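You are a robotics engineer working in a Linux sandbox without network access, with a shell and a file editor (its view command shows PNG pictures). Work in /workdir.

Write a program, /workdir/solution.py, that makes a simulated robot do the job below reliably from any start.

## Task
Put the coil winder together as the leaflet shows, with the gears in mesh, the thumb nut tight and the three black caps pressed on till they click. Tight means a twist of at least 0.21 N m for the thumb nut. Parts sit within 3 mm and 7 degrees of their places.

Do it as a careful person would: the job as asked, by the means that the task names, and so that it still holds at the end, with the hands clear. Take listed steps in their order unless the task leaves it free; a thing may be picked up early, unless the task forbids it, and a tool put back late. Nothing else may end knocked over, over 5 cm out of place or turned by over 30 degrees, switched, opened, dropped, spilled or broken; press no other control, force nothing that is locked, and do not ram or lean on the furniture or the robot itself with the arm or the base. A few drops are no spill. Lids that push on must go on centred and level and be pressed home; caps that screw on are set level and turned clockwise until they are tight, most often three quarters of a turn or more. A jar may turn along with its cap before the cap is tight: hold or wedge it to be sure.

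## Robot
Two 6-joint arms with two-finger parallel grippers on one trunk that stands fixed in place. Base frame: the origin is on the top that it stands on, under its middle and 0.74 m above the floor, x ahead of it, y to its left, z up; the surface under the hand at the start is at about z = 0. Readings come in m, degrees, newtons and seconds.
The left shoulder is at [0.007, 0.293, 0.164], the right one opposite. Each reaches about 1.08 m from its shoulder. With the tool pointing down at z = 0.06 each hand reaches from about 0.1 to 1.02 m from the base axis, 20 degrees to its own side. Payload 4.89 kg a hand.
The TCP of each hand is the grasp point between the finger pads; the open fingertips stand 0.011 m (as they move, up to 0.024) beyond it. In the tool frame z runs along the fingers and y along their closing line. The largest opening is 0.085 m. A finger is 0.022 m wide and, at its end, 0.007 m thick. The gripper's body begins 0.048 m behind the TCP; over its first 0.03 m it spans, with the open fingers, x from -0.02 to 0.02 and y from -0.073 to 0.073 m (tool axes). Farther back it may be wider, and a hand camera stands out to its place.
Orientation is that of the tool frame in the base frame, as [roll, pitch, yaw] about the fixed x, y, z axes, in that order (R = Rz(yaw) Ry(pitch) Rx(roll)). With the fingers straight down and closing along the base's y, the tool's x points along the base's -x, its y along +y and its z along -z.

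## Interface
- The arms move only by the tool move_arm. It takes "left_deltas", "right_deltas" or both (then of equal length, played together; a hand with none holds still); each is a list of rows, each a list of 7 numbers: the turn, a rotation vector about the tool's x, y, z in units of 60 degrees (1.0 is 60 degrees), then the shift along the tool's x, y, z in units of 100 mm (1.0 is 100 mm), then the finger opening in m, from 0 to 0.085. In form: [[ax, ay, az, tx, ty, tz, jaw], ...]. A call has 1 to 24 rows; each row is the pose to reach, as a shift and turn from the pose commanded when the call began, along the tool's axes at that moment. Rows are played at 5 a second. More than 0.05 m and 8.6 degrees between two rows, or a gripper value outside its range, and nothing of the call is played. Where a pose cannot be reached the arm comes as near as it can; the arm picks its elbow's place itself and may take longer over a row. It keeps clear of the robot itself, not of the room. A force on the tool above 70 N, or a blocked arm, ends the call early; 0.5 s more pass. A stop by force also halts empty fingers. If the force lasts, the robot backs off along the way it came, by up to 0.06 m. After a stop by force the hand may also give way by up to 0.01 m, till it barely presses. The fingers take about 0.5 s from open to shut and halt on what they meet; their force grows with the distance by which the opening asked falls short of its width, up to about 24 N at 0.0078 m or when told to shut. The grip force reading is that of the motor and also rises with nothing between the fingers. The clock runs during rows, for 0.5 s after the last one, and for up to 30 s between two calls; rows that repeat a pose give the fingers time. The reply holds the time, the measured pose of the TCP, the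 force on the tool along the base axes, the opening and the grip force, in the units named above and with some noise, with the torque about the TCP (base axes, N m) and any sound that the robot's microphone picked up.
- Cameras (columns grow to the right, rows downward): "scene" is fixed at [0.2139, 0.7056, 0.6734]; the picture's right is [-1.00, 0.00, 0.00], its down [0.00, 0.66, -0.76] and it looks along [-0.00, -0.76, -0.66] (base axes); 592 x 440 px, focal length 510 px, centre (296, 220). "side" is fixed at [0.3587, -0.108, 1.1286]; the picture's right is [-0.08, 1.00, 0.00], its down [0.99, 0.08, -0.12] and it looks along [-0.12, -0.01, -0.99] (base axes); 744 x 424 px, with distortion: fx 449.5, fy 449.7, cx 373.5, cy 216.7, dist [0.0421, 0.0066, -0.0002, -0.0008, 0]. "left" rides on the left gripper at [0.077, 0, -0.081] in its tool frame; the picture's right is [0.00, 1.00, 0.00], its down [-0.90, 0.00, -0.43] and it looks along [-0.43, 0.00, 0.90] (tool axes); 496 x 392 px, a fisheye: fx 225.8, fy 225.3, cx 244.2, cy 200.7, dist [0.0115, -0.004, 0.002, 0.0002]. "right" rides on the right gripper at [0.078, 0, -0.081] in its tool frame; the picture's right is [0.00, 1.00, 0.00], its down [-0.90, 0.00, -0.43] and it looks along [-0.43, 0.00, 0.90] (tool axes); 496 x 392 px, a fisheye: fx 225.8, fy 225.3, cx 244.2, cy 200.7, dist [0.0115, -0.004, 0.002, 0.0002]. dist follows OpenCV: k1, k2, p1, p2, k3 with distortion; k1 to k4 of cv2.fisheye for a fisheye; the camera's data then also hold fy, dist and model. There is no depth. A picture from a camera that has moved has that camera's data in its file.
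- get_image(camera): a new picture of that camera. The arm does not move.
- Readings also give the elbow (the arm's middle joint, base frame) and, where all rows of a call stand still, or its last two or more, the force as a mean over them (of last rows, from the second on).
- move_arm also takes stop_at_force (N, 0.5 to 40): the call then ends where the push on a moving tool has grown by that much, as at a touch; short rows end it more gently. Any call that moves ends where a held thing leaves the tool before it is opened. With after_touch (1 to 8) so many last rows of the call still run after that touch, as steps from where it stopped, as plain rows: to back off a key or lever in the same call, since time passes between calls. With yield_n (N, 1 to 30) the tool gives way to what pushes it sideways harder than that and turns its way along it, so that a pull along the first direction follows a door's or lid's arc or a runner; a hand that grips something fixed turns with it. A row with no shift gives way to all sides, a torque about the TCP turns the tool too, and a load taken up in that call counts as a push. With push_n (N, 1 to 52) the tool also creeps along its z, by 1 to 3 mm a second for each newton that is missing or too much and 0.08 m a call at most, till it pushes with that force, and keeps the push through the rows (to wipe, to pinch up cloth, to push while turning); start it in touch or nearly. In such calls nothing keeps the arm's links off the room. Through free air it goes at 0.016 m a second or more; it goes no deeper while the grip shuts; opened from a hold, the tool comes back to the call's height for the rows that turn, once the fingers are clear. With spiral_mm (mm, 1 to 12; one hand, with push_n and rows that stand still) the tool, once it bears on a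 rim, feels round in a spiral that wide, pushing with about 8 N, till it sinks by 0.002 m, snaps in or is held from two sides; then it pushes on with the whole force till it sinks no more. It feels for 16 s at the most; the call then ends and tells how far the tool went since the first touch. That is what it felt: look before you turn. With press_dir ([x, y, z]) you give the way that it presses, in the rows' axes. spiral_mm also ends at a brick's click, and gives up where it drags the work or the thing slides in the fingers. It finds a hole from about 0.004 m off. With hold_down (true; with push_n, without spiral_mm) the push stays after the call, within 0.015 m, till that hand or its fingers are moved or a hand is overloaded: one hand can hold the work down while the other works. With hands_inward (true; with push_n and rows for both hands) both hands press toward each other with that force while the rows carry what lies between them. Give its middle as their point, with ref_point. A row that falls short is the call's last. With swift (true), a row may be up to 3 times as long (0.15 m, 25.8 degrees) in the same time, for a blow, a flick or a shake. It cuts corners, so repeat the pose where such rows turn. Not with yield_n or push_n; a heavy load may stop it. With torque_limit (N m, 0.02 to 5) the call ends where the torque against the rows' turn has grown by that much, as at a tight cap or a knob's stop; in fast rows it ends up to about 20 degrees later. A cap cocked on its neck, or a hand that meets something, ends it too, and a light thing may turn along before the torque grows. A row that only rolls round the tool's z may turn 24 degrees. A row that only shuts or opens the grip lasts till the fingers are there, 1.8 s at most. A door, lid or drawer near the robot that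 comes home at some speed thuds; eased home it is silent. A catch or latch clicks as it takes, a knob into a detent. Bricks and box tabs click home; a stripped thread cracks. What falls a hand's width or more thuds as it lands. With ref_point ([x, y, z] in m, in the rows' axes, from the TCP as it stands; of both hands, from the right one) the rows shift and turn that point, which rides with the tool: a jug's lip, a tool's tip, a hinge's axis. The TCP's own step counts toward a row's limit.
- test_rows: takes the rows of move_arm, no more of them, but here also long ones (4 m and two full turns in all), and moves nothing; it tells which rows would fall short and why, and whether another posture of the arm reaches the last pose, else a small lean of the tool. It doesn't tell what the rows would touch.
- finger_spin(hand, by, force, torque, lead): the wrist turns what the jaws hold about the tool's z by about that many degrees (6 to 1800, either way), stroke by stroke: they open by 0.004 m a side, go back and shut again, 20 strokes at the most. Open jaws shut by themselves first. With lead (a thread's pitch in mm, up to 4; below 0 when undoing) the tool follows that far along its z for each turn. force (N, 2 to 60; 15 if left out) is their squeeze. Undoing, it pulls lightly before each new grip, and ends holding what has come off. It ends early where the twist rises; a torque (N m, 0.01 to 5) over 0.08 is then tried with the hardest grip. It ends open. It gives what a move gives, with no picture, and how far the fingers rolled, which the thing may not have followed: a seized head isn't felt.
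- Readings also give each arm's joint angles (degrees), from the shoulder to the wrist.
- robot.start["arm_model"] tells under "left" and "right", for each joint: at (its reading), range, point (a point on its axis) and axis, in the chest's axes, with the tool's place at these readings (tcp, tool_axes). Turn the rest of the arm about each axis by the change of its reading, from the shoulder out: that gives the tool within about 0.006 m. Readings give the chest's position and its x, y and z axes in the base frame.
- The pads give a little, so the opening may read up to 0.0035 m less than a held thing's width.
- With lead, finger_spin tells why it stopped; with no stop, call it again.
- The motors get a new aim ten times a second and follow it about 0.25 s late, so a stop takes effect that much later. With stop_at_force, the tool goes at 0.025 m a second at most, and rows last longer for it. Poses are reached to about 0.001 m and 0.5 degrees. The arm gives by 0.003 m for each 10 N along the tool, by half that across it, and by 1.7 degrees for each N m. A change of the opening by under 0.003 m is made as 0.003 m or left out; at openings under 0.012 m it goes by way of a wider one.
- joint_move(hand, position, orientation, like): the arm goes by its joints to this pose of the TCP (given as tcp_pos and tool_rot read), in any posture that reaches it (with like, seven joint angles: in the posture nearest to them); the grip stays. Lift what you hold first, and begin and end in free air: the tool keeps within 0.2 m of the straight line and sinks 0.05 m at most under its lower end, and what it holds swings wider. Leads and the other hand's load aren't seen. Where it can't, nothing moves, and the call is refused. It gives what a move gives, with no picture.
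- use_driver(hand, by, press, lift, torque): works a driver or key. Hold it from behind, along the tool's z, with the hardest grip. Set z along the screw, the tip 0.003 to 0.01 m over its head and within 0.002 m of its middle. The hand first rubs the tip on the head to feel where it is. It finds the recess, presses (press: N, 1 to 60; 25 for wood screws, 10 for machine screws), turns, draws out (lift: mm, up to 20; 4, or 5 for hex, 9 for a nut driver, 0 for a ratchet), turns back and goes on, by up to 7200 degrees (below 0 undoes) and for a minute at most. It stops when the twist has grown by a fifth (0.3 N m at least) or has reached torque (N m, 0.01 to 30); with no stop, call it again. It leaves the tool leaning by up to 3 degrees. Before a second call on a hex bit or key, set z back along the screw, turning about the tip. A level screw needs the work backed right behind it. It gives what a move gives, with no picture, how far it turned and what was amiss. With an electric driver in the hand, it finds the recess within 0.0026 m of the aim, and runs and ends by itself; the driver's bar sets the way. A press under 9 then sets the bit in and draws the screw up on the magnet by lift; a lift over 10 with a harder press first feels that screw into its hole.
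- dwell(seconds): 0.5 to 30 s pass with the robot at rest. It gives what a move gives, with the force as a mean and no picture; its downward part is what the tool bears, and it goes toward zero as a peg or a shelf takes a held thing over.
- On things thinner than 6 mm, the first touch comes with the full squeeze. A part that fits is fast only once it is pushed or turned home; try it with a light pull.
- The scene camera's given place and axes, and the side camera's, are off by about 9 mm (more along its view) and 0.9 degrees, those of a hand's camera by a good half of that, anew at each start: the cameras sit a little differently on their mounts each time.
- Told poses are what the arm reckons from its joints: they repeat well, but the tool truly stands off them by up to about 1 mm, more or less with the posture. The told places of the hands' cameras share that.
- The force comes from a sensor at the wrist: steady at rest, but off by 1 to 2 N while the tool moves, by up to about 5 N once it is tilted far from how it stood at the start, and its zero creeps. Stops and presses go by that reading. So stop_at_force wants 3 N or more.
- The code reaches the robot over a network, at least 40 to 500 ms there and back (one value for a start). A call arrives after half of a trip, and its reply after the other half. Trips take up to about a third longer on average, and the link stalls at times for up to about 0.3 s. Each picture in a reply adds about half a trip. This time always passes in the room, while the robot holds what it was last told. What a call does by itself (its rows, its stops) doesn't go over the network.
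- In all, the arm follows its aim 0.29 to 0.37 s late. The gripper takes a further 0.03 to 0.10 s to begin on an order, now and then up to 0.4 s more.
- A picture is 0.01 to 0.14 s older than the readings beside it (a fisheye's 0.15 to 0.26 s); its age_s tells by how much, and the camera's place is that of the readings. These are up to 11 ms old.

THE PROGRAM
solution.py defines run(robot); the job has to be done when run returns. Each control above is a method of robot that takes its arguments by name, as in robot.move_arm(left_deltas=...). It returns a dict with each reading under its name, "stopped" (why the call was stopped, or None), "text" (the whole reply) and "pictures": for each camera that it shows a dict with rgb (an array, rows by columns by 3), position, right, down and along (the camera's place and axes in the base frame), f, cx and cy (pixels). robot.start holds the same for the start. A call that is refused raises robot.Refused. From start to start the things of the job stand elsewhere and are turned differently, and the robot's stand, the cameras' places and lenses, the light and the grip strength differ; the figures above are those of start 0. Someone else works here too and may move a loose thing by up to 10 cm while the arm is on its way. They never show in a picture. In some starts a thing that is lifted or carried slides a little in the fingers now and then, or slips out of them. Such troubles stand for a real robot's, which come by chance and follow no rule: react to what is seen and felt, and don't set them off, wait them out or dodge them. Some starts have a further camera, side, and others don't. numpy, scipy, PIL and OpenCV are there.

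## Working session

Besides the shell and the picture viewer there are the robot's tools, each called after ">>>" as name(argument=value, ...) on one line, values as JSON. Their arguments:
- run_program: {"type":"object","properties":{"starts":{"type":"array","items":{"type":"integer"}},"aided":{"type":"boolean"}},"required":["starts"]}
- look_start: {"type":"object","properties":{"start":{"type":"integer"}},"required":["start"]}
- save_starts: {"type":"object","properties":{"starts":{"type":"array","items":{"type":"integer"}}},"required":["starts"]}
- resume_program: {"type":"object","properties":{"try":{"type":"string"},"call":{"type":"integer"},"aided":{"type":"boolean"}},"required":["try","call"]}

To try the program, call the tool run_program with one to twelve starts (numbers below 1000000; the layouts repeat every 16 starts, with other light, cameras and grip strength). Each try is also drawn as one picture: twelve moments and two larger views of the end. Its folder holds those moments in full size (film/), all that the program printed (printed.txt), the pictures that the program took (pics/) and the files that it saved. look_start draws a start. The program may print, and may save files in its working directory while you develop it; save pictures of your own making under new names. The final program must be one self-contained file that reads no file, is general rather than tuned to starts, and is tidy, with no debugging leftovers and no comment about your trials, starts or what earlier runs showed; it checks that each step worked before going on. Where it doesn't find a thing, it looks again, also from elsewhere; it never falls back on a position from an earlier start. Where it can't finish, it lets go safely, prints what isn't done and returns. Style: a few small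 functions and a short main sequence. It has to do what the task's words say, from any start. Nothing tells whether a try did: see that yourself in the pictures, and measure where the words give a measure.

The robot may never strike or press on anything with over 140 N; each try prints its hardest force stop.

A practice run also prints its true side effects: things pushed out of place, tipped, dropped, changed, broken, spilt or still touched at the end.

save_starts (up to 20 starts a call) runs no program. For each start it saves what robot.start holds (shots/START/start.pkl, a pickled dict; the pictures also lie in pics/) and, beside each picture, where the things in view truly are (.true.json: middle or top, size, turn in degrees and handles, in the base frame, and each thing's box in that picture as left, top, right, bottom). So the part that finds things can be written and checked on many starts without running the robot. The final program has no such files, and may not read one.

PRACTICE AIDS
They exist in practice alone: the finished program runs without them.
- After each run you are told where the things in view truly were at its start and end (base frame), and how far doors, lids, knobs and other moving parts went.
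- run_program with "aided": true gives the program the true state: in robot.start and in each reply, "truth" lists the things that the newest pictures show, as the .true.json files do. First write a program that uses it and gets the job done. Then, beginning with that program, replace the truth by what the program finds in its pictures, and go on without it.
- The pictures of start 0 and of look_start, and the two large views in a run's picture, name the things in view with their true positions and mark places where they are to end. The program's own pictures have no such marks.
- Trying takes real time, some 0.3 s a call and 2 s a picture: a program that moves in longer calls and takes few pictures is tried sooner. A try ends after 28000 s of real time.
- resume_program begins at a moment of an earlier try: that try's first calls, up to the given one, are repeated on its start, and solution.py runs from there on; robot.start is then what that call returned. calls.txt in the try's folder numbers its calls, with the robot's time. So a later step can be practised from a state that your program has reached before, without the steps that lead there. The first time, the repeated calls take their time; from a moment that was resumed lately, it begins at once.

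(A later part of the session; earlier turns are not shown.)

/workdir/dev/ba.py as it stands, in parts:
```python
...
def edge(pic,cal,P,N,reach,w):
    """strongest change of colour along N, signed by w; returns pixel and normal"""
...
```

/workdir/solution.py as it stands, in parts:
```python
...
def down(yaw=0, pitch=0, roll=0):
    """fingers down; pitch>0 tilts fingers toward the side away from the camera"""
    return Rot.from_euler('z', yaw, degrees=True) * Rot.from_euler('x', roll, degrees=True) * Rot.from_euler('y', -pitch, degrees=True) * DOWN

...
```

>>> run_program(starts=[0], aided=true)

```text
start 0: the program ran to its end; ended at 185 s after 132 calls; force stops 0; side effects: none; picture: runs/006_start0/film.png
truly, at the start (base frame, m): brake pad middle [0.166, 0.198, 0.008], turned -72.0 degrees; brake pad middle [0.336, 0.158, 0.008], turned -72.0 degrees; wire spool middle [0.305, 0.237, 0.024], turned -72.0 degrees; pressure plate middle [0.265, 0.135, 0.008], turned -72.0 degrees; guide pulley middle [0.193, 0.112, 0.011], turned -72.0 degrees; chuck pinion middle [0.21, -0.358, 0.022], turned -83.0 degrees; idler gear middle [0.225, -0.447, 0.014], turned -83.0 degrees; crank gear middle [0.358, -0.422, 0.023], turned -83.0 degrees; winding mandrel middle [0.464, -0.144, 0.032], turned -94.0 degrees; thumb nut middle [0.232, 0.219, 0.012], turned -72.0 degrees; push cap middle [0.279, -0.345, 0.011], turned -83.0 degrees; push cap middle [0.28, -0.401, 0.011], turned -83.0 degrees; push cap middle [0.343, -0.338, 0.011], turned -83.0 degrees; leaflet middle [0.64, -0.053, 0.133], turned -97.0 degrees; mandrel holder middle [0.464, -0.144, 0.009], turned -94.0 degrees; small carton middle [0.707, 0.36, 0.045], turned -84.0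 degrees
truly, at the end (base frame, m): brake pad middle [0.166, 0.198, 0.008], turned -72.0 degrees; brake pad middle [0.336, 0.158, 0.008], turned -72.0 degrees; wire spool middle [0.305, 0.237, 0.024], turned -72.0 degrees; pressure plate middle [0.265, 0.135, 0.008], turned -72.0 degrees; guide pulley middle [0.193, 0.112, 0.011], turned -72.0 degrees; chuck pinion middle [0.21, -0.358, 0.022], turned -83.0 degrees; idler gear middle [0.225, -0.447, 0.014], turned -83.0 degrees; crank gear middle [0.358, -0.422, 0.023], turned -83.0 degrees; winding mandrel middle [0.464, -0.144, 0.032], turned -94.0 degrees; thumb nut middle [0.232, 0.219, 0.012], turned -72.0 degrees; push cap middle [0.279, -0.345, 0.011], turned -83.0 degrees; push cap middle [0.28, -0.401, 0.011], turned -83.0 degrees; push cap middle [0.343, -0.338, 0.011], turned -83.0 degrees; spool parts tray middle [0.251, 0.178, 0.008], turned -72.0 degrees; mandrel holder middle [0.464, -0.144, 0.009], turned -94.0 degrees; leaflet middle [0.64, -0.053, 0.133], turned -97.0 degrees
 1.9  1.9  1.1  1.2  1.2  0.3  0.3  0.3 -0.7 -0.7 -0.7 -0.7  0.   0. ]
 [-0.7 -0.7 -0.7 -0.7 -0.8 -0.8 -0.8 -0.7 -0.7 -0.7 -0.7 -0.7 -0.7 -0.7 -0.7 -0.7 -0.7 -0.7 -0.6 -0.6 -0.6 -0.6 -0.6 -0.6]
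 [-0.3 -0.3 -0.3 -0.3 -0.1  0.   0.  -0.2 -0.2 -0.3 -0.3 -0.3 -0.1 -0.2 -0.1 -0.3 -0.4 -0.4 -0.4 -0.4 -0.4 -0.4 -0.4 -0.4]]
axis 1
[[ 0.3  0.6  0.9  1.2  1.5  1.8  2.1  2.4  2.1  1.8  1.5  1.2  0.9  0.6  0.3 -0.  -0.3 -0.6 -0.9 -1.2 -0.9 -0.6 -0.3 -0. ]
 [ 0.   0.3  0.3  0.3  0.2  0.2  0.2  0.3  0.3  0.1  0.1  0.1  0.2  0.3  0.2  0.3  0.3  0.3  0.3  0.3  0.3  0.3  0.3  0.2]
 [-0.6  0.2  0.   0.   1.   1.   1.   2.   2.   1.   1.   1.   0.3  0.4  0.3 -0.8 -0.7 -0.7 -1.8 -1.8 -1.8 -1.8 -0.7 -0.6]
 [-0.4 -0.1 -0.2 -0.2 -0.5 -0.6 -0.6 -0.6 -0.6 -0.4 -0.4 -0.4 -0.7 -0.6 -0.6 -0.5 -0.4 -0.5 -0.8 -0.8 -0.8 -0.8 -0.6 -0.6]]
axis 2
[[ 0.3  0.6  0.9  1.2  1.5  1.8  2.1  2.4  2.1  1.8  1.5  1.2  0.9  0.6  0.3 -0.  -0.3 -0.6 -0.9 -1.2 -0.9 -0.6 -0.3 -0. ]
 [ 0.2  0.1  0.1  0.1  0.2  0.2  0.2  0.2  0.2  0.2  0.2  0.2  0.2  0.1  0.1  0.4  0.4  0.4  0.3  0.3  0.3  0.3  0.2  0.2]
 [-0.7 -0.7 -0.7 -0.8 -0.7 -0.8 -0.8 -0.7 -0.7 -0.8 -0.8 -0.8 -0.7 -0.6 -0.6 -0.8 -0.8 -0.8 -0.7 -0.7 -0.7 -0.7 -0.5 -0.6]
 [-0.6  0.3  0.3  0.3  1.3  1.3  1.3  2.1  1.9  1.   1.2  1.2  0.3  0.3  0.3 -0.8 -0.5 -0.6 -1.6 -1.6 -1.6 -1.6 -0.6 -0.6]]
plain
[[ 0.2  0.   0.5  0.3  0.3  0.1  0.3  0.4]
 [-0.5 -0.1 -0.5 -0.5  0.  -0.4 -0.8 -0.7]
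 [-0.6 -0.8 -0.6 -0.3 -0.8 -0.1 -0.7 -0.6]
 [ 0.1  0.   0.5  0.2  0.2  0.   0.4  0.4]
 [-0.6 -0.2 -0.5 -0.6  0.  -0.5 -0.7 -0.8]
 [-0.5 -0.9 -0.5 -0.3 -0.8 -0.1 -0.7 -0.7]
 [ 0.   0.   0.   0.  -0.   0.   0.  -0. ]
 [ 0.1  0.1  0.1  0.1  0.1  0.1  0.1  0.1]
 [-0.1 -0.1 -0.1 -0.1  0.  -0.1 -0.1  0. ]]
ease
[[ 0.8  0.6  0.1  0.2  0.4  0.8  0.4  0.3]
 [-1.  -0.9 -0.2 -0.2 -1.  -0.8 -0.3 -0.7]
 [-0.9 -0.6 -0.2  0.  -0.4 -0.3 -0.3 -0.1]
 [ 0.8  0.5  0.1  0.2  0.4  0.8  0.4  0.3]
 [-1.  -0.9 -0.2 -0.2 -1.  -0.8 -0.3 -0.7]
 [-0.8 -0.5 -0.2  0.  -0.4 -0.3 -0.3 -0.1]
 [ 0.   0.   0.   0.   0.   0.   0.   0. ]
 [ 0.1  0.1  0.1  0.1  0.1  0.1  0.1  0.1]
 [-0.1 -0.1 -0.1 -0.1 -0.1 -0.1 -0.1 -0.1]]
dither
[[ 0.1  0.4  0.3  0.2  0.2  0.3  0.2  0.4]
 [-0.4 -0.7 -0.7 -0.6 -0.5 -0.5 -0.5 -0.3]
 [-0.1 -0.6 -0.8 -0.7 -0.4 -0.8 -0.6 -0.7]
 [ 0.1  0.4  0.3  0.2  0.2  0.3  0.2  0.4]
 [-0.5 -0.7 -0.7 -0.6 -0.5 -0.5 -0.5 -0.3]
 [-0.1 -0.6 -0.8 -0.7 -0.4 -0.8 -0.6 -0.7]
 [ 0.   0.   0.   0.   0.   0.   0.   0. ]
 [ 0.1  0.1  0.1  0.1  0.1  0.1  0.1  0.1]
 [-0.1 -0.1 -0.1 -0.1 -0.1 -0.1 -0.1 -0.1]]
```

```bash
cd /workdir; cat runs/$(ls runs | tail -1)/printed.txt | cut -c1-330 | head -22
```

```text
still [329.9  29.2 139.9] [180.0, -0.1, 179.9] [38.9, 3.0, 0.0, 118.8, 121.8, 89.9, 38.9]
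still [329.9  29.2 139.9] [180.0, -0.1, 179.9] [38.9, 3.0, 0.0, 118.8, 121.8, 89.9, 38.9]
still [329.9  29.2 139.9] [180.0, -0.1, 179.9] [38.9, 3.0, 0.0, 118.8, 121.8, 89.9, 38.9]
still [329.9  29.2 139.9] [180.0, -0.1, 179.9] [38.9, 3.0, 0.0, 118.8, 121.8, 89.9, 38.9]
still [329.9  29.2 139.9] [180.0, -0.1, 179.9] [38.9, 3.0, 0.0, 118.8, 121.8, 89.9, 38.9]
still [329.9  29.2 139.9] [180.0, -0.1, 179.9] [38.9, 3.0, 0.0, 118.8, 121.8, 89.9, 38.9]
cam [253.9  30.  221.6] [ 0.4302  0.0008 -0.9027] [0.0001 1.     0.0008]
cam [253.9  30.  221.6] [ 0.4302  0.0007 -0.9027] [0.0001 1.     0.0008]
cam [253.9  30.  221.6] [ 0.4302  0.0007 -0.9027] [0.0001 1.     0.0008]
cam [253.9  30.  221.6] [ 0.4302  0.0008 -0.9027] [0.0001 1.     0.0008]
axis 0
[[ 0.3  0.6  0.9  1.2  1.5  1.8  2.1  2.4  2.1  1.8  1.5  1.2  0.9  0.6  0.3 -0.  -0.3 -0.6 -0.9 -1.2 -0.9 -0.6 -0.3 -0. ]
 [ 1.1  1.1  1.1  1.1  2.1  2.1  2.1  2.9  2.9  1.9  1.9  1.9  1.1  1.2  1.2  0.3  0.3  0.3 -0.7 -0.7 -0.7 -0.7  0.   0. ]
 [-0.7 -0.7 -0.7 -0.7 -0.8 -0.8 -0.8 -0.7 -0.7 -0.7 -0.7 -0.7 -0.7 -0.7 -0.7 -0.7 -0.7 -0.7 -0.6 -0.6 -0.6 -0.6 -0.6 -0.6]
 [-0.3 -0.3 -0.3 -0.3 -0.1  0.   0.  -0.2 -0.2 -0.3 -0.3 -0.3 -0.1 -0.2 -0.1 -0.3 -0.4 -0.4 -0.4 -0.4 -0.4 -0.4 -0.4 -0.4]]
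axis 1
[[ 0.3  0.6  0.9  1.2  1.5  1.8  2.1  2.4  2.1  1.8  1.5  1.2  0.9  0.6  0.3 -0.  -0.3 -0.6 -0.9 -1.2 -0.9 -0.6 -0.3 -0. ]
 [ 0.   0.3  0.3  0.3  0.2  0.2  0.2  0.3  0.3  0.1  0.1  0.1  0.2  0.3  0.2  0.3  0.3  0.3  0.3  0.3  0.3  0.3  0.3  0.2]
 [-0.6  0.2  0.   0.   1.   1.   1.   2.   2.   1.   1.   1.   0.3  0.4  0.3 -0.8 -0.7 -0.7 -1.8 -1.8 -1.8 -1.8 -0.7 -0.6]
 [-0.4 -0.1 -0.2 -0.2 -0.5 -0.6 -0.6 -0.6 -0.6 -0.4 -0.4 -0.4 -0.7 -0.6 -0.6 -0.5 -0.4 -0.5 -0.8 -0.8 -0.8 -0.8 -0.6 -0.6]]
axis 2
[[ 0.3  0.6  0.9  1.2  1.5  1.8  2.1  2.4  2.1  1.8  1.5  1.2  0.9  0.6  0.3 -0.  -0.3 -0.6 -0.9 -1.2 -0.9 -0.6 -0.3 -0. ]
```

```bash
cd /workdir/dev && cat > p1_head.py <<'EOF'
"""Assembles the coil winder in the order of its leaflet. Lengths in metres, angles in degrees."""
from dataclasses import dataclass

import cv2
import numpy as np
from scipy.ndimage import map_coordinates
from scipy.optimize import least_squares
from scipy.spatial.transform import Rotation

UP = np.array([0.0, 0.0, 1.0])
OPEN = 0.085
CLEAR = 0.135                     # height of the TCP at which an empty hand clears all the work


class Trouble(Exception):
    """A step did not work out."""


def turn(yaw):
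    return Rotation.from_euler("z", yaw, degrees=True)


def heading(yaw):
    return np.array([np.cos(np.radians(yaw)), np.sin(np.radians(yaw)), 0.0])


def bearing(vector):
    return np.degrees(np.arctan2(vector[1], vector[0]))


def wrap(angle, period=360.0):
    return (angle + period / 2) % period - period / 2


def at_height(point, z):
    return np.array([point[0], point[1], z])


def apart(a, b):
    return np.hypot(a[0] - b[0], a[1] - b[1])

EOF
cat > p2_view.py <<'EOF'

# ---------------------------------------------------------------- pictures

class View:
    """A picture of a hand's fisheye camera, with the camera's place corrected for its mount."""

    def __init__(self, picture, mount):
        self.rgb = picture["rgb"].astype(np.float32)
        self.focal = np.array([picture["f"], picture["fy"]])
        self.middle = np.array([picture["cx"], picture["cy"]])
        self.bend = np.r_[np.asarray(picture["dist"])[::-1], 1.0]
        self.told_place = np.asarray(picture["position"], float)
        self.told_axes = Rotation.from_matrix(np.array([picture[k] for k in ("right", "down", "along")]).T)
        self.remount(mount)

    def remount(self, mount):
        self.place = self.told_place + self.told_axes.apply(mount[:3])
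        self.axes = (self.told_axes * Rotation.from_rotvec(mount[3:6])).as_matrix()

    def pixels(self, points):
        q = (points - self.place) @ self.axes
        across = np.hypot(q[..., 0], q[..., 1]) + 1e-12
        angle = np.arctan2(across, q[..., 2])
        return self.middle + self.focal * q[..., :2] * (angle * np.polyval(self.bend, angle ** 2) / across)[..., None]

    def free(self, pixels):
        """Which pixels lie in the picture, clear of the open gripper."""
        x, y = np.moveaxis((pixels - self.middle) / self.focal, -1, 0)
        return (np.hypot(x, y) < 1.03) & (pixels[..., 1] > 4) & ((y < 0.04) | ((abs(x) < 0.24) & (y < 0.45)))

    def colours(self, pixels):
        where = [pixels[..., 1], pixels[..., 0]]
        return np.stack([map_coordinates(self.rgb[..., c], where, order=1, mode="nearest") for c in range(3)], -1)

    def plan(self, centre, half, step):
        """The level plane through centre as seen from above: its points, colours and what is in sight."""
        ticks = np.arange(-round(half / step), round(half / step) + 1) * step
        points = centre + np.stack([*np.meshgrid(ticks, ticks), np.zeros((len(ticks),) * 2)], -1)
        pixels = self.pixels(points)
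        return points, self.colours(pixels), self.free(pixels)

    def edges(self, points, tangents, reach):
        """The sharpest change of colour within reach pixels across each point of an outline."""
        start = self.pixels(points)
        along = self.pixels(points + 1e-4 * tangents) - start
        normals = along[:, ::-1] * [1, -1] / np.linalg.norm(along, axis=1)[:, None]
        steps = np.arange(-reach - 1.0, reach + 1.01, 0.25)
        line = self.colours(start[:, None] + steps[:, None] * normals[:, None])
        change = np.linalg.norm(line[:, 6:] - line[:, :-6], axis=2)
        steps = steps[3:-3]
        best = np.clip(change.argmax(1), 1, len(steps) - 2)
        before, peak, after = (change[np.arange(len(best)), best + k] for k in (-1, 0, 1))
        shift = steps[best] + 0.125 * (before - after) / np.minimum(before - 2 * peak + after, -1e-6)
        found = (peak > 7) & (peak >= np.maximum(before, after))
        return start + shift[:, None] * normals, normals, found


def edge_field(colours, seen):
    """The direction of the edge at each point as a complex number of twice its angle; near 0 without an edge."""
    smooth = cv2.GaussianBlur(colours, (0, 0), 1.0)
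    slope = cv2.Sobel(smooth, cv2.CV_32F, 1, 0) + 1j * cv2.Sobel(smooth, cv2.CV_32F, 0, 1)
    field = (slope ** 2).sum(2)
    return seen * field / (abs(field) + 30.0 ** 2)


def outline_match(field, points, tangents, step):
    """How well an outline, put down at each point of a plan, lies along the edges there (1 at best)."""
    cells = np.round(points[:, :2] / step).astype(int)
    half = abs(cells).max()
    kernel = np.zeros((2 * half + 1,) * 2, complex)
    np.add.at(kernel, (cells[:, 1] + half, cells[:, 0] + half), -(tangents[:, 0] + 1j * tangents[:, 1]) ** 2)
    return sum(cv2.filter2D(part(field).astype(np.float32), -1, part(kernel).astype(np.float32),
                            borderType=cv2.BORDER_CONSTANT) for part in (np.real, np.imag)) / len(points)


def circle(radius, z, count=48):
    angles = np.arange(count) * 2 * np.pi / count
    out = np.stack([np.cos(angles), np.sin(angles), 0 * angles], 1)
    return radius * out + z * UP, np.cross(UP, out)


def line(a, b, z, count):
    a, b = at_height(a, z), at_height(b, z)
    return np.linspace(a, b, count), np.tile((b - a) / np.linalg.norm(b - a), (count, 1))


def joined(outlines):
    return tuple(np.concatenate(parts) for parts in zip(*outlines))

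EOF
cat > p3_hand.py <<'EOF'

# ---------------------------------------------------------------- hands

def tool(yaw, lean=0.0):
    """Fingers down with the camera behind them as seen along yaw; lean swings the fingers that way."""
    return Rotation.from_euler("YZ"[::-1], [yaw, 180.0 - lean], degrees=True)


def fingertips(opening):
    """How far the fingertips stand beyond the TCP."""
    return 0.011 + 0.93 * (np.sqrt(0.05715 ** 2 - (opening / 2 - 0.0049) ** 2) - 0.04304)


class Hand:
    def __init__(self, robot, side):
        self.robot, self.side = robot, side
        self.root = at_height(robot.start["arm_model"][side]["point"][0], 0.0)
        self.outward = np.sign(self.root[1])
        self.mount = np.zeros(6)
        self.jaw = OPEN
        self.read(robot.start)

    def read(self, reply):
        self.reply = reply
        self.pos = np.array(reply[self.side + "_tcp_pos"], float)
        self.rot = Rotation.from_euler("xyz", reply[self.side + "_tool_rot"], degrees=True)
        self.force = np.array(reply[self.side + "_contact_force"], float)
        self.width = reply[self.side + "_gripper_width"]
        self.squeeze = reply[self.side + "_gripper_force"]
        self.yaw = bearing(self.rot.apply([0, 1, 0])) - 90.0
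        self.yaw = wrap(self.yaw + 30 * self.outward) - 30 * self.outward
        self.lean = np.degrees(np.arcsin(self.rot.apply(UP) @ heading(self.yaw)))
        return reply

    def play(self, poses, **options):
        """Plays poses given in the base frame; tells why the call was stopped, if it was."""
        back = self.rot.inv()
        rows = [[*(back * rot).as_rotvec(degrees=True) / 60, *back.apply(pos - self.pos) * 10, self.jaw]
                for pos, rot in poses]
        rows = np.array(rows, float).tolist()
        return self.read(self.robot.move_arm(**{self.side + "_deltas": rows}, **options))["stopped"]

    def move(self, pos, yaw=None, lean=None, step=0.035, **options):
        """Goes along a straight line; tells why it was stopped, if it was."""
        goal = np.r_[pos, self.yaw if yaw is None else yaw, self.lean if lean is None else lean]
        while True:
            start = np.r_[self.pos, self.yaw, self.lean]
            way = goal - start
            count = int(max(np.linalg.norm(way[:3]) / step, np.linalg.norm(way[3:]) / 8.0)) + 1
            marks = start + way * np.minimum(np.arange(1, count + 2) / count, 1)[:24, None]
            stopped = self.play([(m[:3], tool(*m[3:])) for m in marks], **options)
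            if stopped or count < 24 or np.allclose(np.r_[self.pos, self.yaw, self.lean], start, atol=0.002):
                return stopped

    def travel(self, pos, yaw, lean=0.0, height=CLEAR):
        """Up, across and down."""
        height = max(height, pos[2])
        if self.pos[2] < height - 0.003:
            self.move(at_height(self.pos, height))
        self.move(at_height(pos, max(height, min(self.pos[2], pos[2] + 0.03))), yaw, lean)
        if self.pos[2] > pos[2] + 0.003:
            self.move(pos, yaw, lean)

    def grip(self, opening):
        self.jaw = float(np.clip(opening, 0.0, OPEN))
        return self.play([(self.pos, self.rot)] * 3)

    def look(self):
        return View(self.robot.get_image(camera=self.side)["pictures"][self.side], self.mount)

    def park(self):
        self.travel(self.root + [0.30, -0.04 * self.outward, 0.30], 0.0, height=0.30)

EOF
cat > lib1.py <<'EOF'
import pickle
np.set_printoptions(suppress=True, linewidth=200, precision=4)
def log(A, tag):
    r = A.reply
    extra = [l for l in r['text'].split('\n') if not l.startswith(('left_', 'right_', 'chest', 'time_s', 'left joints', 'right joints'))]
    print(f"[{r['time_s']:.0f}] {tag}: p={(A.pos*1e3).round(1)} y={A.yaw:.1f},{A.lean:.1f} F={A.force} T={r[A.side+'_ft_torque']} w={A.width*1e3:.1f} g={A.squeeze} {' '.join(extra).replace('the commanded pose', '')[:200]}")
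def snap(A, tag, name=None):
    r = A.robot.get_image(camera=A.side)
    pickle.dump(dict(pic=r['pictures'][A.side], p=A.pos, R=A.rot.as_matrix(), truth=r.get('truth'), w=A.width, mount=A.mount, side=A.side, plate=getattr(A, 'plate', None)), open(f'{tag}.pkl', 'wb'))
    if name: print('    truth', name, [(t['centre'], t['yaw'], t['tilt']) for t in r['truth'] if t['name'] == name])
    return r
EOF
cat > e6.py <<'EOF'
def run(robot):
    H = [Hand(robot, 'left'), Hand(robot, 'right')]
    for h in H: h.park(); log(h, 'park')
    for h in H:
        h.travel(np.array([0.40, 0.29 * h.outward, 0.26]), 0.0, height=0.26); r = snap(h, f'survey_{h.side}')
        names = ['brake pad', 'wire spool', 'pressure plate', 'thumb nut', 'guide pulley'] if h.side == 'left' else ['crank gear', 'idler gear', 'chuck pinion', 'push cap', 'winding mandrel']
        for n in names:
            c = [np.array(t['centre']) for t in r['truth'] if t['name'] == n]
            if not c: print('not in view', n); continue
            c = c[0]; yaw = float(np.clip(bearing(c - h.root), -80, 80))
            p = at_height(c, 0.09) + heading(yaw) * max(0.05 if n != 'winding mandrel' else 0.0, 0.27 - apart(c, h.root))
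            h.travel(p, yaw); r = snap(h, 'close_' + n.replace(' ', '_'), n)
        h.travel(np.array([0.38, 0.0, 0.26]), 0.0, height=0.26); snap(h, f'plate_{h.side}')
        for k, yaw in enumerate((-90, -45, 0, 45, 90)):
            h.travel(np.array([0.33, 0.02 * h.outward, 0.135]), yaw); snap(h, f'cal_{h.side}_{k}')
        log(h, 'cal')
        h.park()
EOF
python3 -c "
exec(open('p1_head.py').read()+open('p3_hand.py').read())
print(tool(0).as_matrix().round(2), tool(90,20).as_matrix().round(2))"
cat p1_head.py p2_view.py p3_hand.py lib1.py e6.py > ../solution.py
```

```text
[[-1.  0.  0.]
 [ 0.  1.  0.]
 [-0.  0. -1.]] [[-0.   -1.    0.  ]
 [-0.94  0.    0.34]
 [-0.34  0.   -0.94]]
```

>>> run_program(starts=[1,2,3,4,5,6,8,9,10,11,13,15], aided=true)

```text
start 1: the program ran to its end; ended at 107 s after 80 calls; force stops 0; side effects: none; picture: runs/007_start1/film.png
truly, at the start (base frame, m): brake pad middle [0.237, 0.361, 0.008], turned -59.0 degrees; brake pad middle [0.411, 0.362, 0.008], turned -59.0 degrees; wire spool middle [0.363, 0.432, 0.024], turned -59.0 degrees; pressure plate middle [0.348, 0.323, 0.008], turned -59.0 degrees; guide pulley middle [0.284, 0.284, 0.011], turned -59.0 degrees; chuck pinion middle [0.243, -0.249, 0.022], turned -80.0 degrees; idler gear middle [0.264, -0.336, 0.014], turned -80.0 degrees; crank gear middle [0.395, -0.302, 0.023], turned -80.0 degrees; winding mandrel middle [0.47, -0.026, 0.032], turned -87.0 degrees; thumb nut middle [0.296, 0.397, 0.012], turned -59.0 degrees; push cap middle [0.311, -0.231, 0.011], turned -80.0 degrees; push cap middle [0.316, -0.286, 0.011], turned -80.0 degrees; push cap middle [0.375, -0.219, 0.011], turned -80.0 degrees; leaflet middle [0.636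, 0.129, 0.133], turned -84.0 degrees; small carton middle [0.707, 0.46, 0.045], turned -84.0 degrees; mandrel holder middle [0.47, -0.026, 0.009], turned -87.0 degrees
truly, at the end (base frame, m): brake pad middle [0.237, 0.361, 0.008], turned -59.0 degrees; brake pad middle [0.411, 0.362, 0.008], turned -59.0 degrees; wire spool middle [0.363, 0.432, 0.024], turned -59.0 degrees; pressure plate middle [0.348, 0.323, 0.008], turned -59.0 degrees; guide pulley middle [0.284, 0.284, 0.011], turned -59.0 degrees; chuck pinion middle [0.243, -0.249, 0.022], turned -80.0 degrees; idler gear middle [0.264, -0.336, 0.014], turned -80.0 degrees; crank gear middle [0.395, -0.302, 0.023], turned -80.0 degrees; winding mandrel middle [0.47, -0.026, 0.032], turned -87.0 degrees; thumb nut middle [0.296, 0.397, 0.012], turned -59.0 degrees; push cap middle [0.311, -0.231, 0.011], turned -80.0 degrees; push cap middle [0.316, -0.286, 0.011], turned -80.0 degrees; push cap middle [0.375, -0.219, 0.011], turned -80.0 degrees; spool parts tray middle [0.324, 0.361, 0.008], turned -59.0 degrees; gear tray middle [0.326, -0.284, 0.008], turned -80.0 degrees; leaflet middle [0.636, 0.129, 0.133], turned -84.0 degrees
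[4] park: p=[360.  380.2 299.7] y=0.0,0.1 F=[ 0.6 -0.8  0.1] T=[0.11, 0.1, -0.02] w=85.1 g=0.0 head pan, tilt: [8.3, 62.6]
[8] park: p=[ 360.1 -379.8  300.2] y=0.0,0.0 F=[ 0.4 -0.1 -0.7] T=[0.01, 0.05, 0.01] w=85.1 g=0.1 head pan, tilt: [8.3, 62.6]
    truth brake pad [([0.237, 0.361, 0.008], -59.0, 0), ([0.411, 0.362, 0.008], -59.0, 0)]
    truth wire spool [([0.363, 0.432, 0.024], -59.0, 0)]
    truth pressure plate [([0.348, 0.323, 0.008], -59.0, 0)]
    truth thumb nut [([0.296, 0.397, 0.012], -59.0, 0)]
    truth guide pulley [([0.284, 0.284, 0.011], -59.0, 0)]
[52] cal: p=[330.4  19.8 134.9] y=90.3,-0.2 F=[ 0.  -0.4  0.5] T=[0.07, 0.01, -0.01] w=85.1 g=0.0 head pan, tilt: [8.3, 62.6]
    truth crank gear [([0.395, -0.302, 0.023], -80.0, 0)]
    truth idler gear [([0.264, -0.336, 0.014], -80.0, 0)]
    truth chuck pinion [([0.243, -0.249, 0.022], -80.0, 0)]
    truth push cap [([0.311, -0.231, 0.011], -80.0, 0), ([0.316, -0.286, 0.011], -80.0, 0), ([0.375, -0.219, 0.011], -80.0, 0)]
    truth winding mandrel [([0.47, -0.026, 0.032], -87.0, 0)]
[102] cal: p=[329.3 -20.7 134.7] y=89.8,-0.1 F=[0.2 0.4 0. ] T=[-0.08, 0.02, 0.0] w=85.1 g=0.0 head pan, tilt: [8.3, 62.6]

start 2: the program ran to its end; ended at 106 s after 80 calls; force stops 0; side effects: none; picture: runs/007_start2/film.png
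truly, at the start (base frame, m): brake pad middle [0.248, 0.35, 0.008], turned -91.0 degrees; brake pad middle [0.396, 0.256, 0.008], turned -91.0 degrees; wire spool middle [0.393, 0.341, 0.024], turned -91.0 degrees; pressure plate middle [0.321, 0.258, 0.008], turned -91.0 degrees; guide pulley middle [0.246, 0.26, 0.011], turned -91.0 degrees; chuck pinion middle [0.241, -0.242, 0.022], turned -92.0 degrees; idler gear middle [0.244, -0.332, 0.014], turned -92.0 degrees; crank gear middle [0.379, -0.326, 0.023], turned -92.0 degrees; winding mandrel middle [0.433, -0.121, 0.032], turned -92.0 degrees; thumb nut middle [0.318, 0.348, 0.012], turned -91.0 degrees; push cap middle [0.312, -0.239, 0.011], turned -92.0 degrees; push cap middle [0.305, -0.294, 0.011], turned -92.0 degrees; push cap middle [0.377, -0.241, 0.011], turned -92.0 degrees; leaflet middle [0.618, -0.077, 0.133], turned -89.0 degrees; small carton middle [0.657, 0.41, 0.045], turned -84.0 degrees; mandrel holder middle [0.433, -0.121, 0.009], turned -92.0 degrees
truly, at the end (base frame, m): brake pad middle [0.248, 0.35, 0.008], turned -91.0 degrees; brake pad middle [0.396, 0.256, 0.008], turned -91.0 degrees; wire spool middle [0.393, 0.341, 0.024], turned -91.0 degrees; pressure plate middle [0.321, 0.258, 0.008], turned -91.0 degrees; guide pulley middle [0.246, 0.26, 0.011], turned -91.0 degrees; chuck pinion middle [0.241, -0.242, 0.022], turned -92.0 degrees; idler gear middle [0.244, -0.332, 0.014], turned -92.0 degrees; crank gear middle [0.379, -0.326, 0.023], turned -92.0 degrees; winding mandrel middle [0.433, -0.121, 0.032], turned -92.0 degrees; thumb nut middle [0.318, 0.348, 0.012], turned -91.0 degrees; push cap middle [0.312, -0.239, 0.011], turned -92.0 degrees; push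 cap middle [0.305, -0.294, 0.011], turned -92.0 degrees; push cap middle [0.377, -0.241, 0.011], turned -92.0 degrees; spool parts tray middle [0.322, 0.303, 0.008], turned -91.0 degrees; gear tray middle [0.315, -0.294, 0.008], turned -92.0 degrees; small carton middle [0.657, 0.41, 0.045], turned -84.0 degrees
[3] park: p=[360.2 380.4 299.7] y=0.0,-0.0 F=[0.2 0.2 0.3] T=[-0.03, 0.03, 0.01] w=85.2 g=0.1 
[7] park: p=[ 360.8 -380.2  300.2] y=0.0,-0.0 F=[-0.8 -0.3  0.2] T=[0.05, -0.12, 0.0] w=85.2 g=0.0 
    truth brake pad [([0.248, 0.35, 0.008], -91.0, 0), ([0.396, 0.256, 0.008], -91.0, 0)]
    truth wire spool [([0.393, 0.341, 0.024], -91.0, 0)]
    truth pressure plate [([0.321, 0.258, 0.008], -91.0, 0)]
    truth thumb nut [([0.318, 0.348, 0.012], -91.0, 0)]
    truth guide pulley [([0.246, 0.26, 0.011], -91.0, 0)]
[52] cal: p=[330.   19.8 134.6] y=90.2,0.1 F=[ 0.1 -0.2  0.4] T=[0.04, 0.01, 0.0] w=85.2 g=0.0 
    truth crank gear [([0.379, -0.326, 0.023], -92.0, 0)]
    truth idler gear [([0.244, -0.332, 0.014], -92.0, 0)]
    truth chuck pinion [([0.241, -0.242, 0.022], -92.0, 0)]
    truth push cap [([0.312, -0.239, 0.011], -92.0, 0), ([0.305, -0.294, 0.011], -92.0, 0), ([0.377, -0.241, 0.011], -92.0, 0)]
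    truth winding mandrel [([0.433, -0.121, 0.032], -92.0, 0)]
[101] cal: p=[329.8 -20.4 135.4] y=89.8,-0.3 F=[-1.9 -0.5  0.6] T=[0.09, -0.29, 0.0] w=85.2 g=0.1

start 3: the program ran to its end; ended at 114 s after 80 calls; force stops 0; side effects: none; picture: runs/007_start3/film.png
truly, at the start (base frame, m): brake pad middle [0.234, 0.424, 0.008], turned -99.0 degrees; brake pad middle [0.368, 0.311, 0.008], turned -99.0 degrees; wire spool middle [0.376, 0.396, 0.024], turned -99.0 degrees; pressure plate middle [0.294, 0.323, 0.008], turned -99.0 degrees; guide pulley middle [0.22, 0.335, 0.011], turned -99.0 degrees; chuck pinion middle [0.25, -0.289, 0.022], turned -68.0 degrees; idler gear middle [0.288, -0.37, 0.014], turned -68.0 degrees; crank gear middle [0.41, -0.311, 0.023], turned -68.0 degrees; winding mandrel middle [0.478, 0.023, 0.032], turned -130.0 degrees; thumb nut middle [0.303, 0.413, 0.012], turned -99.0 degrees; push cap middle [0.313, -0.258, 0.011], turned -68.0 degrees; push cap middle [0.329, -0.311, 0.011], turned -68.0 degrees; push cap middle [0.373, -0.234, 0.011], turned -68.0 degrees; leaflet middle [0.644, 0.05, 0.133], turned -89.0 degrees; mandrel holder middle [0.477, 0.023, 0.009], turned -130.0 degrees; spool parts tray middle [0.301, 0.368, 0.008], turned -99.0 degrees
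truly, at the end (base frame, m): brake pad middle [0.234, 0.424, 0.008], turned -99.0 degrees; brake pad middle [0.368, 0.311, 0.008], turned -99.0 degrees; wire spool middle [0.376, 0.396, 0.024], turned -99.0 degrees; pressure plate middle [0.294, 0.323, 0.008], turned -99.0 degrees; guide pulley middle [0.22, 0.335, 0.011], turned -99.0 degrees; chuck pinion middle [0.25, -0.289, 0.022], turned -68.0 degrees; idler gear middle [0.288, -0.37, 0.014], turned -68.0 degrees; crank gear middle [0.41, -0.311, 0.023], turned -68.0 degrees; winding mandrel middle [0.478, 0.023, 0.032], turned -130.0 degrees; thumb nut middle [0.303, 0.413, 0.012], turned -99.0 degrees; push cap middle [0.313, -0.258, 0.011], turned -68.0 degrees; push cap middle [0.329, -0.311, 0.011], turned -68.0 degrees; push cap middle [0.373, -0.234, 0.011], turned -68.0 degrees; spool parts tray middle [0.301, 0.368, 0.008], turned -99.0 degrees; gear tray middle [0.338, -0.307, 0.008], turned -68.0 degrees; small carton middle [0.707, 0.46, 0.045], turned -84.0 degrees
[3] park: p=[360.6 380.2 300. ] y=0.1,-0.1 F=[ 0.5  0.  -0.1] T=[0.01, 0.06, 0.02] w=85.3 g=0.0 
[8] park: p=[ 360.1 -380.3  299.8] y=0.0,0.1 F=[-0.5  0.3  0.1] T=[-0.05, -0.07, 0.02] w=85.3 g=0.1 
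    truth brake pad [([0.234, 0.424, 0.008], -99.0, 0), ([0.368, 0.311, 0.008], -99.0, 0)]
    truth wire spool [([0.376, 0.396, 0.024], -99.0, 0)]
    truth pressure plate [([0.294, 0.323, 0.008], -99.0, 0)]
    truth thumb nut [([0.303, 0.413, 0.012], -99.0, 0)]
    truth guide pulley [([0.22, 0.335, 0.011], -99.0, 0)]
[55] cal: p=[329.9  19.9 135. ] y=90.2,-0.0 F=[ 0.2 -0.2 -0.8] T=[0.02, 0.01, 0.01] w=85.3 g=0.0 
    truth crank gear [([0.41, -0.311, 0.023], -68.0, 0)]
    truth idler gear [([0.288, -0.37, 0.014], -68.0, 0)]
    truth chuck pinion [([0.25, -0.289, 0.022], -68.0, 0)]
    truth push cap [([0.313, -0.258, 0.011], -68.0, 0), ([0.329, -0.311, 0.011], -68.0, 0), ([0.373, -0.234, 0.011], -68.0, 0)]
    truth winding mandrel [([0.478, 0.023, 0.032], -130.0, 0)]
[108] cal: p=[330.2 -20.3 135. ] y=89.9,-0.1 F=[ 0.  -0.1  0. ] T=[0.0, -0.03, 0.0] w=85.3 g=0.0

start 4: the program ran to its end; ended at 100 s after 80 calls; force stops 0; side effects: none; picture: runs/007_start4/film.png
truly, at the start (base frame, m): brake pad middle [0.234, 0.424, 0.008], turned -105.0 degrees; brake pad middle [0.356, 0.298, 0.008], turned -105.0 degrees; wire spool middle [0.373, 0.382, 0.024], turned -105.0 degrees; pressure plate middle [0.284, 0.318, 0.008], turned -105.0 degrees; guide pulley middle [0.211, 0.337, 0.011], turned -105.0 degrees; chuck pinion middle [0.21, -0.266, 0.022], turned -75.0 degrees; idler gear middle [0.238, -0.351, 0.014], turned -75.0 degrees; crank gear middle [0.366, -0.307, 0.023], turned -75.0 degrees; winding mandrel middle [0.439, -0.099, 0.032], turned -63.0 degrees; thumb nut middle [0.302, 0.406, 0.012], turned -105.0 degrees; push cap middle [0.277, -0.243, 0.011], turned -75.0 degrees; push cap middle [0.286, -0.297, 0.011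], turned -75.0 degrees; push cap middle [0.339, -0.226, 0.011], turned -75.0 degrees; leaflet middle [0.68, 0.12, 0.133], turned -90.0 degrees; spool parts tray middle [0.295, 0.361, 0.008], turned -105.0 degrees; mandrel holder middle [0.439, -0.099, 0.009], turned -63.0 degrees
truly, at the end (base frame, m): brake pad middle [0.234, 0.424, 0.008], turned -105.0 degrees; brake pad middle [0.356, 0.298, 0.008], turned -105.0 degrees; wire spool middle [0.373, 0.382, 0.024], turned -105.0 degrees; pressure plate middle [0.284, 0.318, 0.008], turned -105.0 degrees; guide pulley middle [0.211, 0.337, 0.011], turned -105.0 degrees; chuck pinion middle [0.21, -0.266, 0.022], turned -75.0 degrees; idler gear middle [0.238, -0.351, 0.014], turned -75.0 degrees; crank gear middle [0.366, -0.307, 0.023], turned -75.0 degrees; winding mandrel middle [0.439, -0.099, 0.032], turned -63.0 degrees; thumb nut middle [0.302, 0.406, 0.012], turned -105.0 degrees; push cap middle [0.277, -0.243, 0.011], turned -75.0 degrees; push cap middle [0.286, -0.297, 0.011], turned -75.0 degrees; push cap middle [0.339, -0.226, 0.011], turned -75.0 degrees; spool parts tray middle [0.295, 0.361, 0.008], turned -105.0 degrees; gear tray middle [0.296, -0.295, 0.008], turned -75.0 degrees; mandrel holder middle [0.439, -0.099, 0.009], turned -63.0 degrees
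[3] park: p=[360.1 380.6 299.8] y=0.0,0.0 F=[ 0.5  0.6 -0.3] T=[-0.08, 0.06, 0.02] w=85.3 g=0.1 
[7] park: p=[ 360.  -380.9  300.6] y=0.0,0.0 F=[ 0.4 -0.1  0.4] T=[0.01, 0.08, 0.02] w=85.3 g=0.1 
    truth brake pad [([0.234, 0.424, 0.008], -105.0, 0), ([0.356, 0.298, 0.008], -105.0, 0)]
    truth wire spool [([0.373, 0.382, 0.024], -105.0, 0)]
    truth pressure plate [([0.284, 0.318, 0.008], -105.0, 0)]
    truth thumb nut [([0.302, 0.406, 0.012], -105.0, 0)]
    truth guide pulley [([0.211, 0.337, 0.011], -105.0, 0)]
[49] cal: p=[330.   20.1 135.1] y=89.9,0.0 F=[0.3 0.1 0.8] T=[-0.01, 0.03, 0.01] w=85.3 g=0.0 
    truth crank gear [([0.366, -0.307, 0.023], -75.0, 0)]
    truth idler gear [([0.238, -0.351, 0.014], -75.0, 0)]
    truth chuck pinion [([0.21, -0.266, 0.022], -75.0, 0)]
    truth push cap [([0.277, -0.243, 0.011], -75.0, 0), ([0.286, -0.297, 0.011], -75.0, 0), ([0.339, -0.226, 0.011], -75.0, 0)]
    truth winding mandrel [([0.439, -0.099, 0.032], -63.0, 0)]
[95] cal: p=[329.8 -20.1 135.2] y=89.9,-0.2 F=[ 0.7 -0.2  0. ] T=[0.05, 0.11, 0.02] w=85.3 g=0.1

start 5: the program ran to its end; ended at 108 s after 80 calls; force stops 0; side effects: none; picture: runs/007_start5/film.png
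truly, at the start (base frame, m): brake pad middle [0.222, 0.274, 0.008], turned -63.0 degrees; brake pad middle [0.397, 0.26, 0.008], turned -63.0 degrees; wire spool middle [0.354, 0.334, 0.024], turned -63.0 degrees; pressure plate middle [0.33, 0.227, 0.008], turned -63.0 degrees; guide pulley middle [0.263, 0.193, 0.011], turned -63.0 degrees; chuck pinion middle [0.409, -0.308, 0.022], turned -91.0 degrees; idler gear middle [0.412, -0.398, 0.014], turned -91.0 degrees; crank gear middle [0.547, -0.391, 0.023], turned -91.0 degrees; winding mandrel middle [0.441, -0.166, 0.032], turned -56.0 degrees; thumb nut middle [0.285, 0.305, 0.012], turned -63.0 degrees; push cap middle [0.479, -0.305, 0.011], turned -91.0 degrees; push cap middle [0.473, -0.36, 0.011], turned -91.0 degrees; push cap middle [0.544, -0.306, 0.011], turned -91.0 degrees; mandrel holder middle [0.441, -0.166, 0.009], turned -56.0 degrees; gear tray middle [0.483, -0.36, 0.008], turned -91.0 degrees; leaflet middle [0.642, 0.003, 0.133], turned -84.0 degrees
truly, at the end (base frame, m): brake pad middle [0.222, 0.274, 0.008], turned -63.0 degrees; brake pad middle [0.397, 0.26, 0.008], turned -63.0 degrees; wire spool middle [0.354, 0.334, 0.024], turned -63.0 degrees; pressure plate middle [0.33, 0.227, 0.008], turned -63.0 degrees; guide pulley middle [0.263, 0.193, 0.011], turned -63.0 degrees; chuck pinion middle [0.409, -0.308, 0.022], turned -91.0 degrees; idler gear middle [0.412, -0.398, 0.014], turned -91.0 degrees; crank gear middle [0.547, -0.391, 0.023], turned -91.0 degrees; winding mandrel middle [0.441, -0.166, 0.032], turned -56.0 degrees; thumb nut middle [0.285, 0.305, 0.012], turned -63.0 degrees; push cap middle [0.479, -0.305, 0.011], turned -91.0 degrees; push cap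 middle [0.473, -0.36, 0.011], turned -91.0 degrees; push cap middle [0.544, -0.306, 0.011], turned -91.0 degrees; gear tray middle [0.483, -0.36, 0.008], turned -91.0 degrees; spool parts tray middle [0.31, 0.267, 0.008], turned -63.0 degrees; mandrel holder middle [0.441, -0.166, 0.009], turned -56.0 degrees
[4] park: p=[359.8 380.8 300.4] y=0.0,0.0 F=[ 0.4 -0.2  0.2] T=[0.02, 0.05, 0.0] w=85.1 g=0.1 
[7] park: p=[ 360.  -380.5  300.3] y=-0.1,0.1 F=[0.1 0.1 0.2] T=[-0.01, 0.01, 0.01] w=85.1 g=0.1 
    truth brake pad [([0.222, 0.274, 0.008], -63.0, 0), ([0.397, 0.26, 0.008], -63.0, 0)]
    truth wire spool [([0.354, 0.334, 0.024], -63.0, 0)]
    truth pressure plate [([0.33, 0.227, 0.008], -63.0, 0)]
    truth thumb nut [([0.285, 0.305, 0.012], -63.0, 0)]
    truth guide pulley [([0.263, 0.193, 0.011], -63.0, 0)]
[52] cal: p=[330.1  20.  135.2] y=89.8,0.0 F=[ 0.3 -0.5 -0.1] T=[0.06, 0.05, 0.01] w=85.1 g=0.1 
    truth crank gear [([0.547, -0.391, 0.023], -91.0, 0)]
    truth idler gear [([0.412, -0.398, 0.014], -91.0, 0)]
    truth chuck pinion [([0.409, -0.308, 0.022], -91.0, 0)]
    truth push cap [([0.479, -0.305, 0.011], -91.0, 0), ([0.473, -0.36, 0.011], -91.0, 0), ([0.544, -0.306, 0.011], -91.0, 0)]
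    truth winding mandrel [([0.441, -0.166, 0.032], -56.0, 0)]
[102] cal: p=[329.6 -19.9 135.1] y=90.2,-0.2 F=[ 0.2  0.  -0.3] T=[0.0, 0.03, 0.01] w=85.1 g=0.0

start 6: the program ran to its end; ended at 109 s after 80 calls; force stops 0; side effects: none; picture: runs/007_start6/film.png
truly, at the start (base frame, m): brake pad middle [0.211, 0.346, 0.008], turned -80.0 degrees; brake pad middle [0.374, 0.283, 0.008], turned -80.0 degrees; wire spool middle [0.354, 0.366, 0.024], turned -80.0 degrees; pressure plate middle [0.3, 0.27, 0.008], turned -80.0 degrees; guide pulley middle [0.226, 0.258, 0.011], turned -80.0 degrees; chuck pinion middle [0.262, -0.255, 0.022], turned -88.0 degrees; idler gear middle [0.271, -0.345, 0.014], turned -88.0 degrees; crank gear middle [0.405, -0.33, 0.023], turned -88.0 degrees; winding mandrel middle [0.452, -0.009, 0.032], turned -110.0 degrees; thumb nut middle [0.28, 0.358, 0.012], turned -80.0 degrees; push cap middle [0.332, -0.248, 0.011], turned -88.0 degrees; push cap middle [0.329, -0.303, 0.011], turned -88.0 degrees; push cap middle [0.397, -0.245, 0.011], turned -88.0 degrees; small carton middle [0.657, 0.41, 0.045], turned -84.0 degrees; leaflet middle [0.615, 0.004, 0.133], turned -94.0 degrees; mandrel holder middle [0.451, -0.009, 0.009], turned -110.0 degrees
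truly, at the end (base frame, m): brake pad middle [0.211, 0.346, 0.008], turned -80.0 degrees; brake pad middle [0.374, 0.283, 0.008], turned -80.0 degrees; wire spool middle [0.354, 0.366, 0.024], turned -80.0 degrees; pressure plate middle [0.3, 0.27, 0.008], turned -80.0 degrees; guide pulley middle [0.226, 0.258, 0.011], turned -80.0 degrees; chuck pinion middle [0.262, -0.255, 0.022], turned -88.0 degrees; idler gear middle [0.271, -0.345, 0.014], turned -88.0 degrees; crank gear middle [0.405, -0.33, 0.023], turned -88.0 degrees; winding mandrel middle [0.452, -0.009, 0.032], turned -110.0 degrees; thumb nut middle [0.28, 0.358, 0.012], turned -80.0 degrees; push cap middle [0.332, -0.248, 0.011], turned -88.0 degrees; push cap middle [0.329, -0.303, 0.011], turned -88.0 degrees; push cap middle [0.397, -0.245, 0.011], turned -88.0 degrees; gear tray middle [0.339, -0.302, 0.008], turned -88.0 degrees; spool parts tray middle [0.292, 0.315, 0.008], turned -80.0 degrees; small carton middle [0.657, 0.41, 0.045], turned -84.0 degrees
[4] park: p=[360.  379.8 300.2] y=0.0,0.1 F=[-0.1  0.3  0.3] T=[-0.03, -0.01, 0.0] w=85.1 g=0.1 
[8] park: p=[ 360.  -380.   300.1] y=0.0,0.0 F=[ 0.2 -0.3  0.7] T=[0.03, 0.03, 0.01] w=85.1 g=0.0 
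    truth brake pad [([0.211, 0.346, 0.008], -80.0, 0), ([0.374, 0.283, 0.008], -80.0, 0)]
    truth wire spool [([0.354, 0.366, 0.024], -80.0, 0)]
    truth pressure plate [([0.3, 0.27, 0.008], -80.0, 0)]
    truth thumb nut [([0.28, 0.358, 0.012], -80.0, 0)]
    truth guide pulley [([0.226, 0.258, 0.011], -80.0, 0)]
[53] cal: p=[329.9  20.  134.9] y=90.1,-0.0 F=[-0.4  0.3  0.1] T=[-0.03, -0.07, 0.0] w=85.1 g=0.0 
    truth crank gear [([0.405, -0.33, 0.023], -88.0, 0)]
    truth idler gear [([0.271, -0.345, 0.014], -88.0, 0)]
    truth chuck pinion [([0.262, -0.255, 0.022], -88.0, 0)]
    truth push cap [([0.332, -0.248, 0.011], -88.0, 0), ([0.329, -0.303, 0.011], -88.0, 0), ([0.397, -0.245, 0.011], -88.0, 0)]
    truth winding mandrel [([0.452, -0.009, 0.032], -110.0, 0)]
[103] cal: p=[330.2 -20.4 135.1] y=90.3,-0.2 F=[-0.4 -0.2  0.1] T=[0.03, -0.05, -0.01] w=85.1 g=0.1

start 8: the program ran to its end; ended at 119 s after 80 calls; force stops 0; side effects: none; picture: runs/007_start8/film.png
truly, at the start (base frame, m): brake pad middle [0.351, 0.354, 0.008], turned -96.0 degrees; brake pad middle [0.49, 0.248, 0.008], turned -96.0 degrees; wire spool middle [0.494, 0.333, 0.024], turned -96.0 degrees; pressure plate middle [0.415, 0.256, 0.008], turned -96.0 degrees; guide pulley middle [0.341, 0.264, 0.011], turned -96.0 degrees; chuck pinion middle [0.25, -0.22, 0.022], turned -112.0 degrees; idler gear middle [0.221, -0.305, 0.014], turned -112.0 degrees; crank gear middle [0.35, -0.347, 0.023], turned -112.0 degrees; winding mandrel middle [0.485, -0.095, 0.032], turned -70.0 degrees; thumb nut middle [0.42, 0.346, 0.012], turned -96.0 degrees; push cap middle [0.317, -0.241, 0.011], turned -112.0 degrees; push cap middle [0.292, -0.29, 0.011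], turned -112.0 degrees; push cap middle [0.377, -0.266, 0.011], turned -112.0 degrees; leaflet middle [0.676, 0.03, 0.133], turned -90.0 degrees; mandrel holder middle [0.485, -0.095, 0.009], turned -70.0 degrees; spool parts tray middle [0.42, 0.301, 0.008], turned -96.0 degrees
truly, at the end (base frame, m): brake pad middle [0.351, 0.354, 0.008], turned -96.0 degrees; brake pad middle [0.49, 0.248, 0.008], turned -96.0 degrees; wire spool middle [0.494, 0.333, 0.024], turned -96.0 degrees; pressure plate middle [0.415, 0.256, 0.008], turned -96.0 degrees; guide pulley middle [0.341, 0.264, 0.011], turned -96.0 degrees; chuck pinion middle [0.25, -0.22, 0.022], turned -112.0 degrees; idler gear middle [0.221, -0.305, 0.014], turned -112.0 degrees; crank gear middle [0.35, -0.347, 0.023], turned -112.0 degrees; winding mandrel middle [0.485, -0.095, 0.032], turned -70.0 degrees; thumb nut middle [0.42, 0.346, 0.012], turned -96.0 degrees; push cap middle [0.317, -0.241, 0.011], turned -112.0 degrees; push cap middle [0.292, -0.29, 0.011], turned -112.0 degrees; push cap middle [0.377, -0.266, 0.011], turned -112.0 degrees; spool parts tray middle [0.42, 0.301, 0.008], turned -96.0 degrees; gear tray middle [0.301, -0.294, 0.008], turned -112.0 degrees; mandrel holder middle [0.485, -0.095, 0.009], turned -70.0 degrees
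[3] park: p=[360.1 379.9 299.9] y=0.0,-0.0 F=[0.1 0.2 0.7] T=[-0.02, 0.01, 0.02] w=85.2 g=0.1 
[8] park: p=[ 360.4 -379.9  300.6] y=0.0,0.0 F=[-0.2 -0.3  0.1] T=[0.04, -0.03, 0.01] w=85.2 g=0.0 
    truth brake pad [([0.351, 0.354, 0.008], -96.0, 0), ([0.49, 0.248, 0.008], -96.0, 0)]
    truth wire spool [([0.494, 0.333, 0.024], -96.0, 0)]
    truth pressure plate [([0.415, 0.256, 0.008], -96.0, 0)]
    truth thumb nut [([0.42, 0.346, 0.012], -96.0, 0)]
    truth guide pulley [([0.341, 0.264, 0.011], -96.0, 0)]
[58] cal: p=[330.   19.9 135.4] y=90.0,-0.2 F=[-0.3 -0.2 -0.2] T=[0.04, -0.04, -0.02] w=85.2 g=0.0 
    truth crank gear [([0.35, -0.347, 0.023], -112.0, 0)]
    truth idler gear [([0.221, -0.305, 0.014], -112.0, 0)]
    truth chuck pinion [([0.25, -0.22, 0.022], -112.0, 0)]
    truth push cap [([0.317, -0.241, 0.011], -112.0, 0), ([0.292, -0.29, 0.011], -112.0, 0), ([0.377, -0.266, 0.011], -112.0, 0)]
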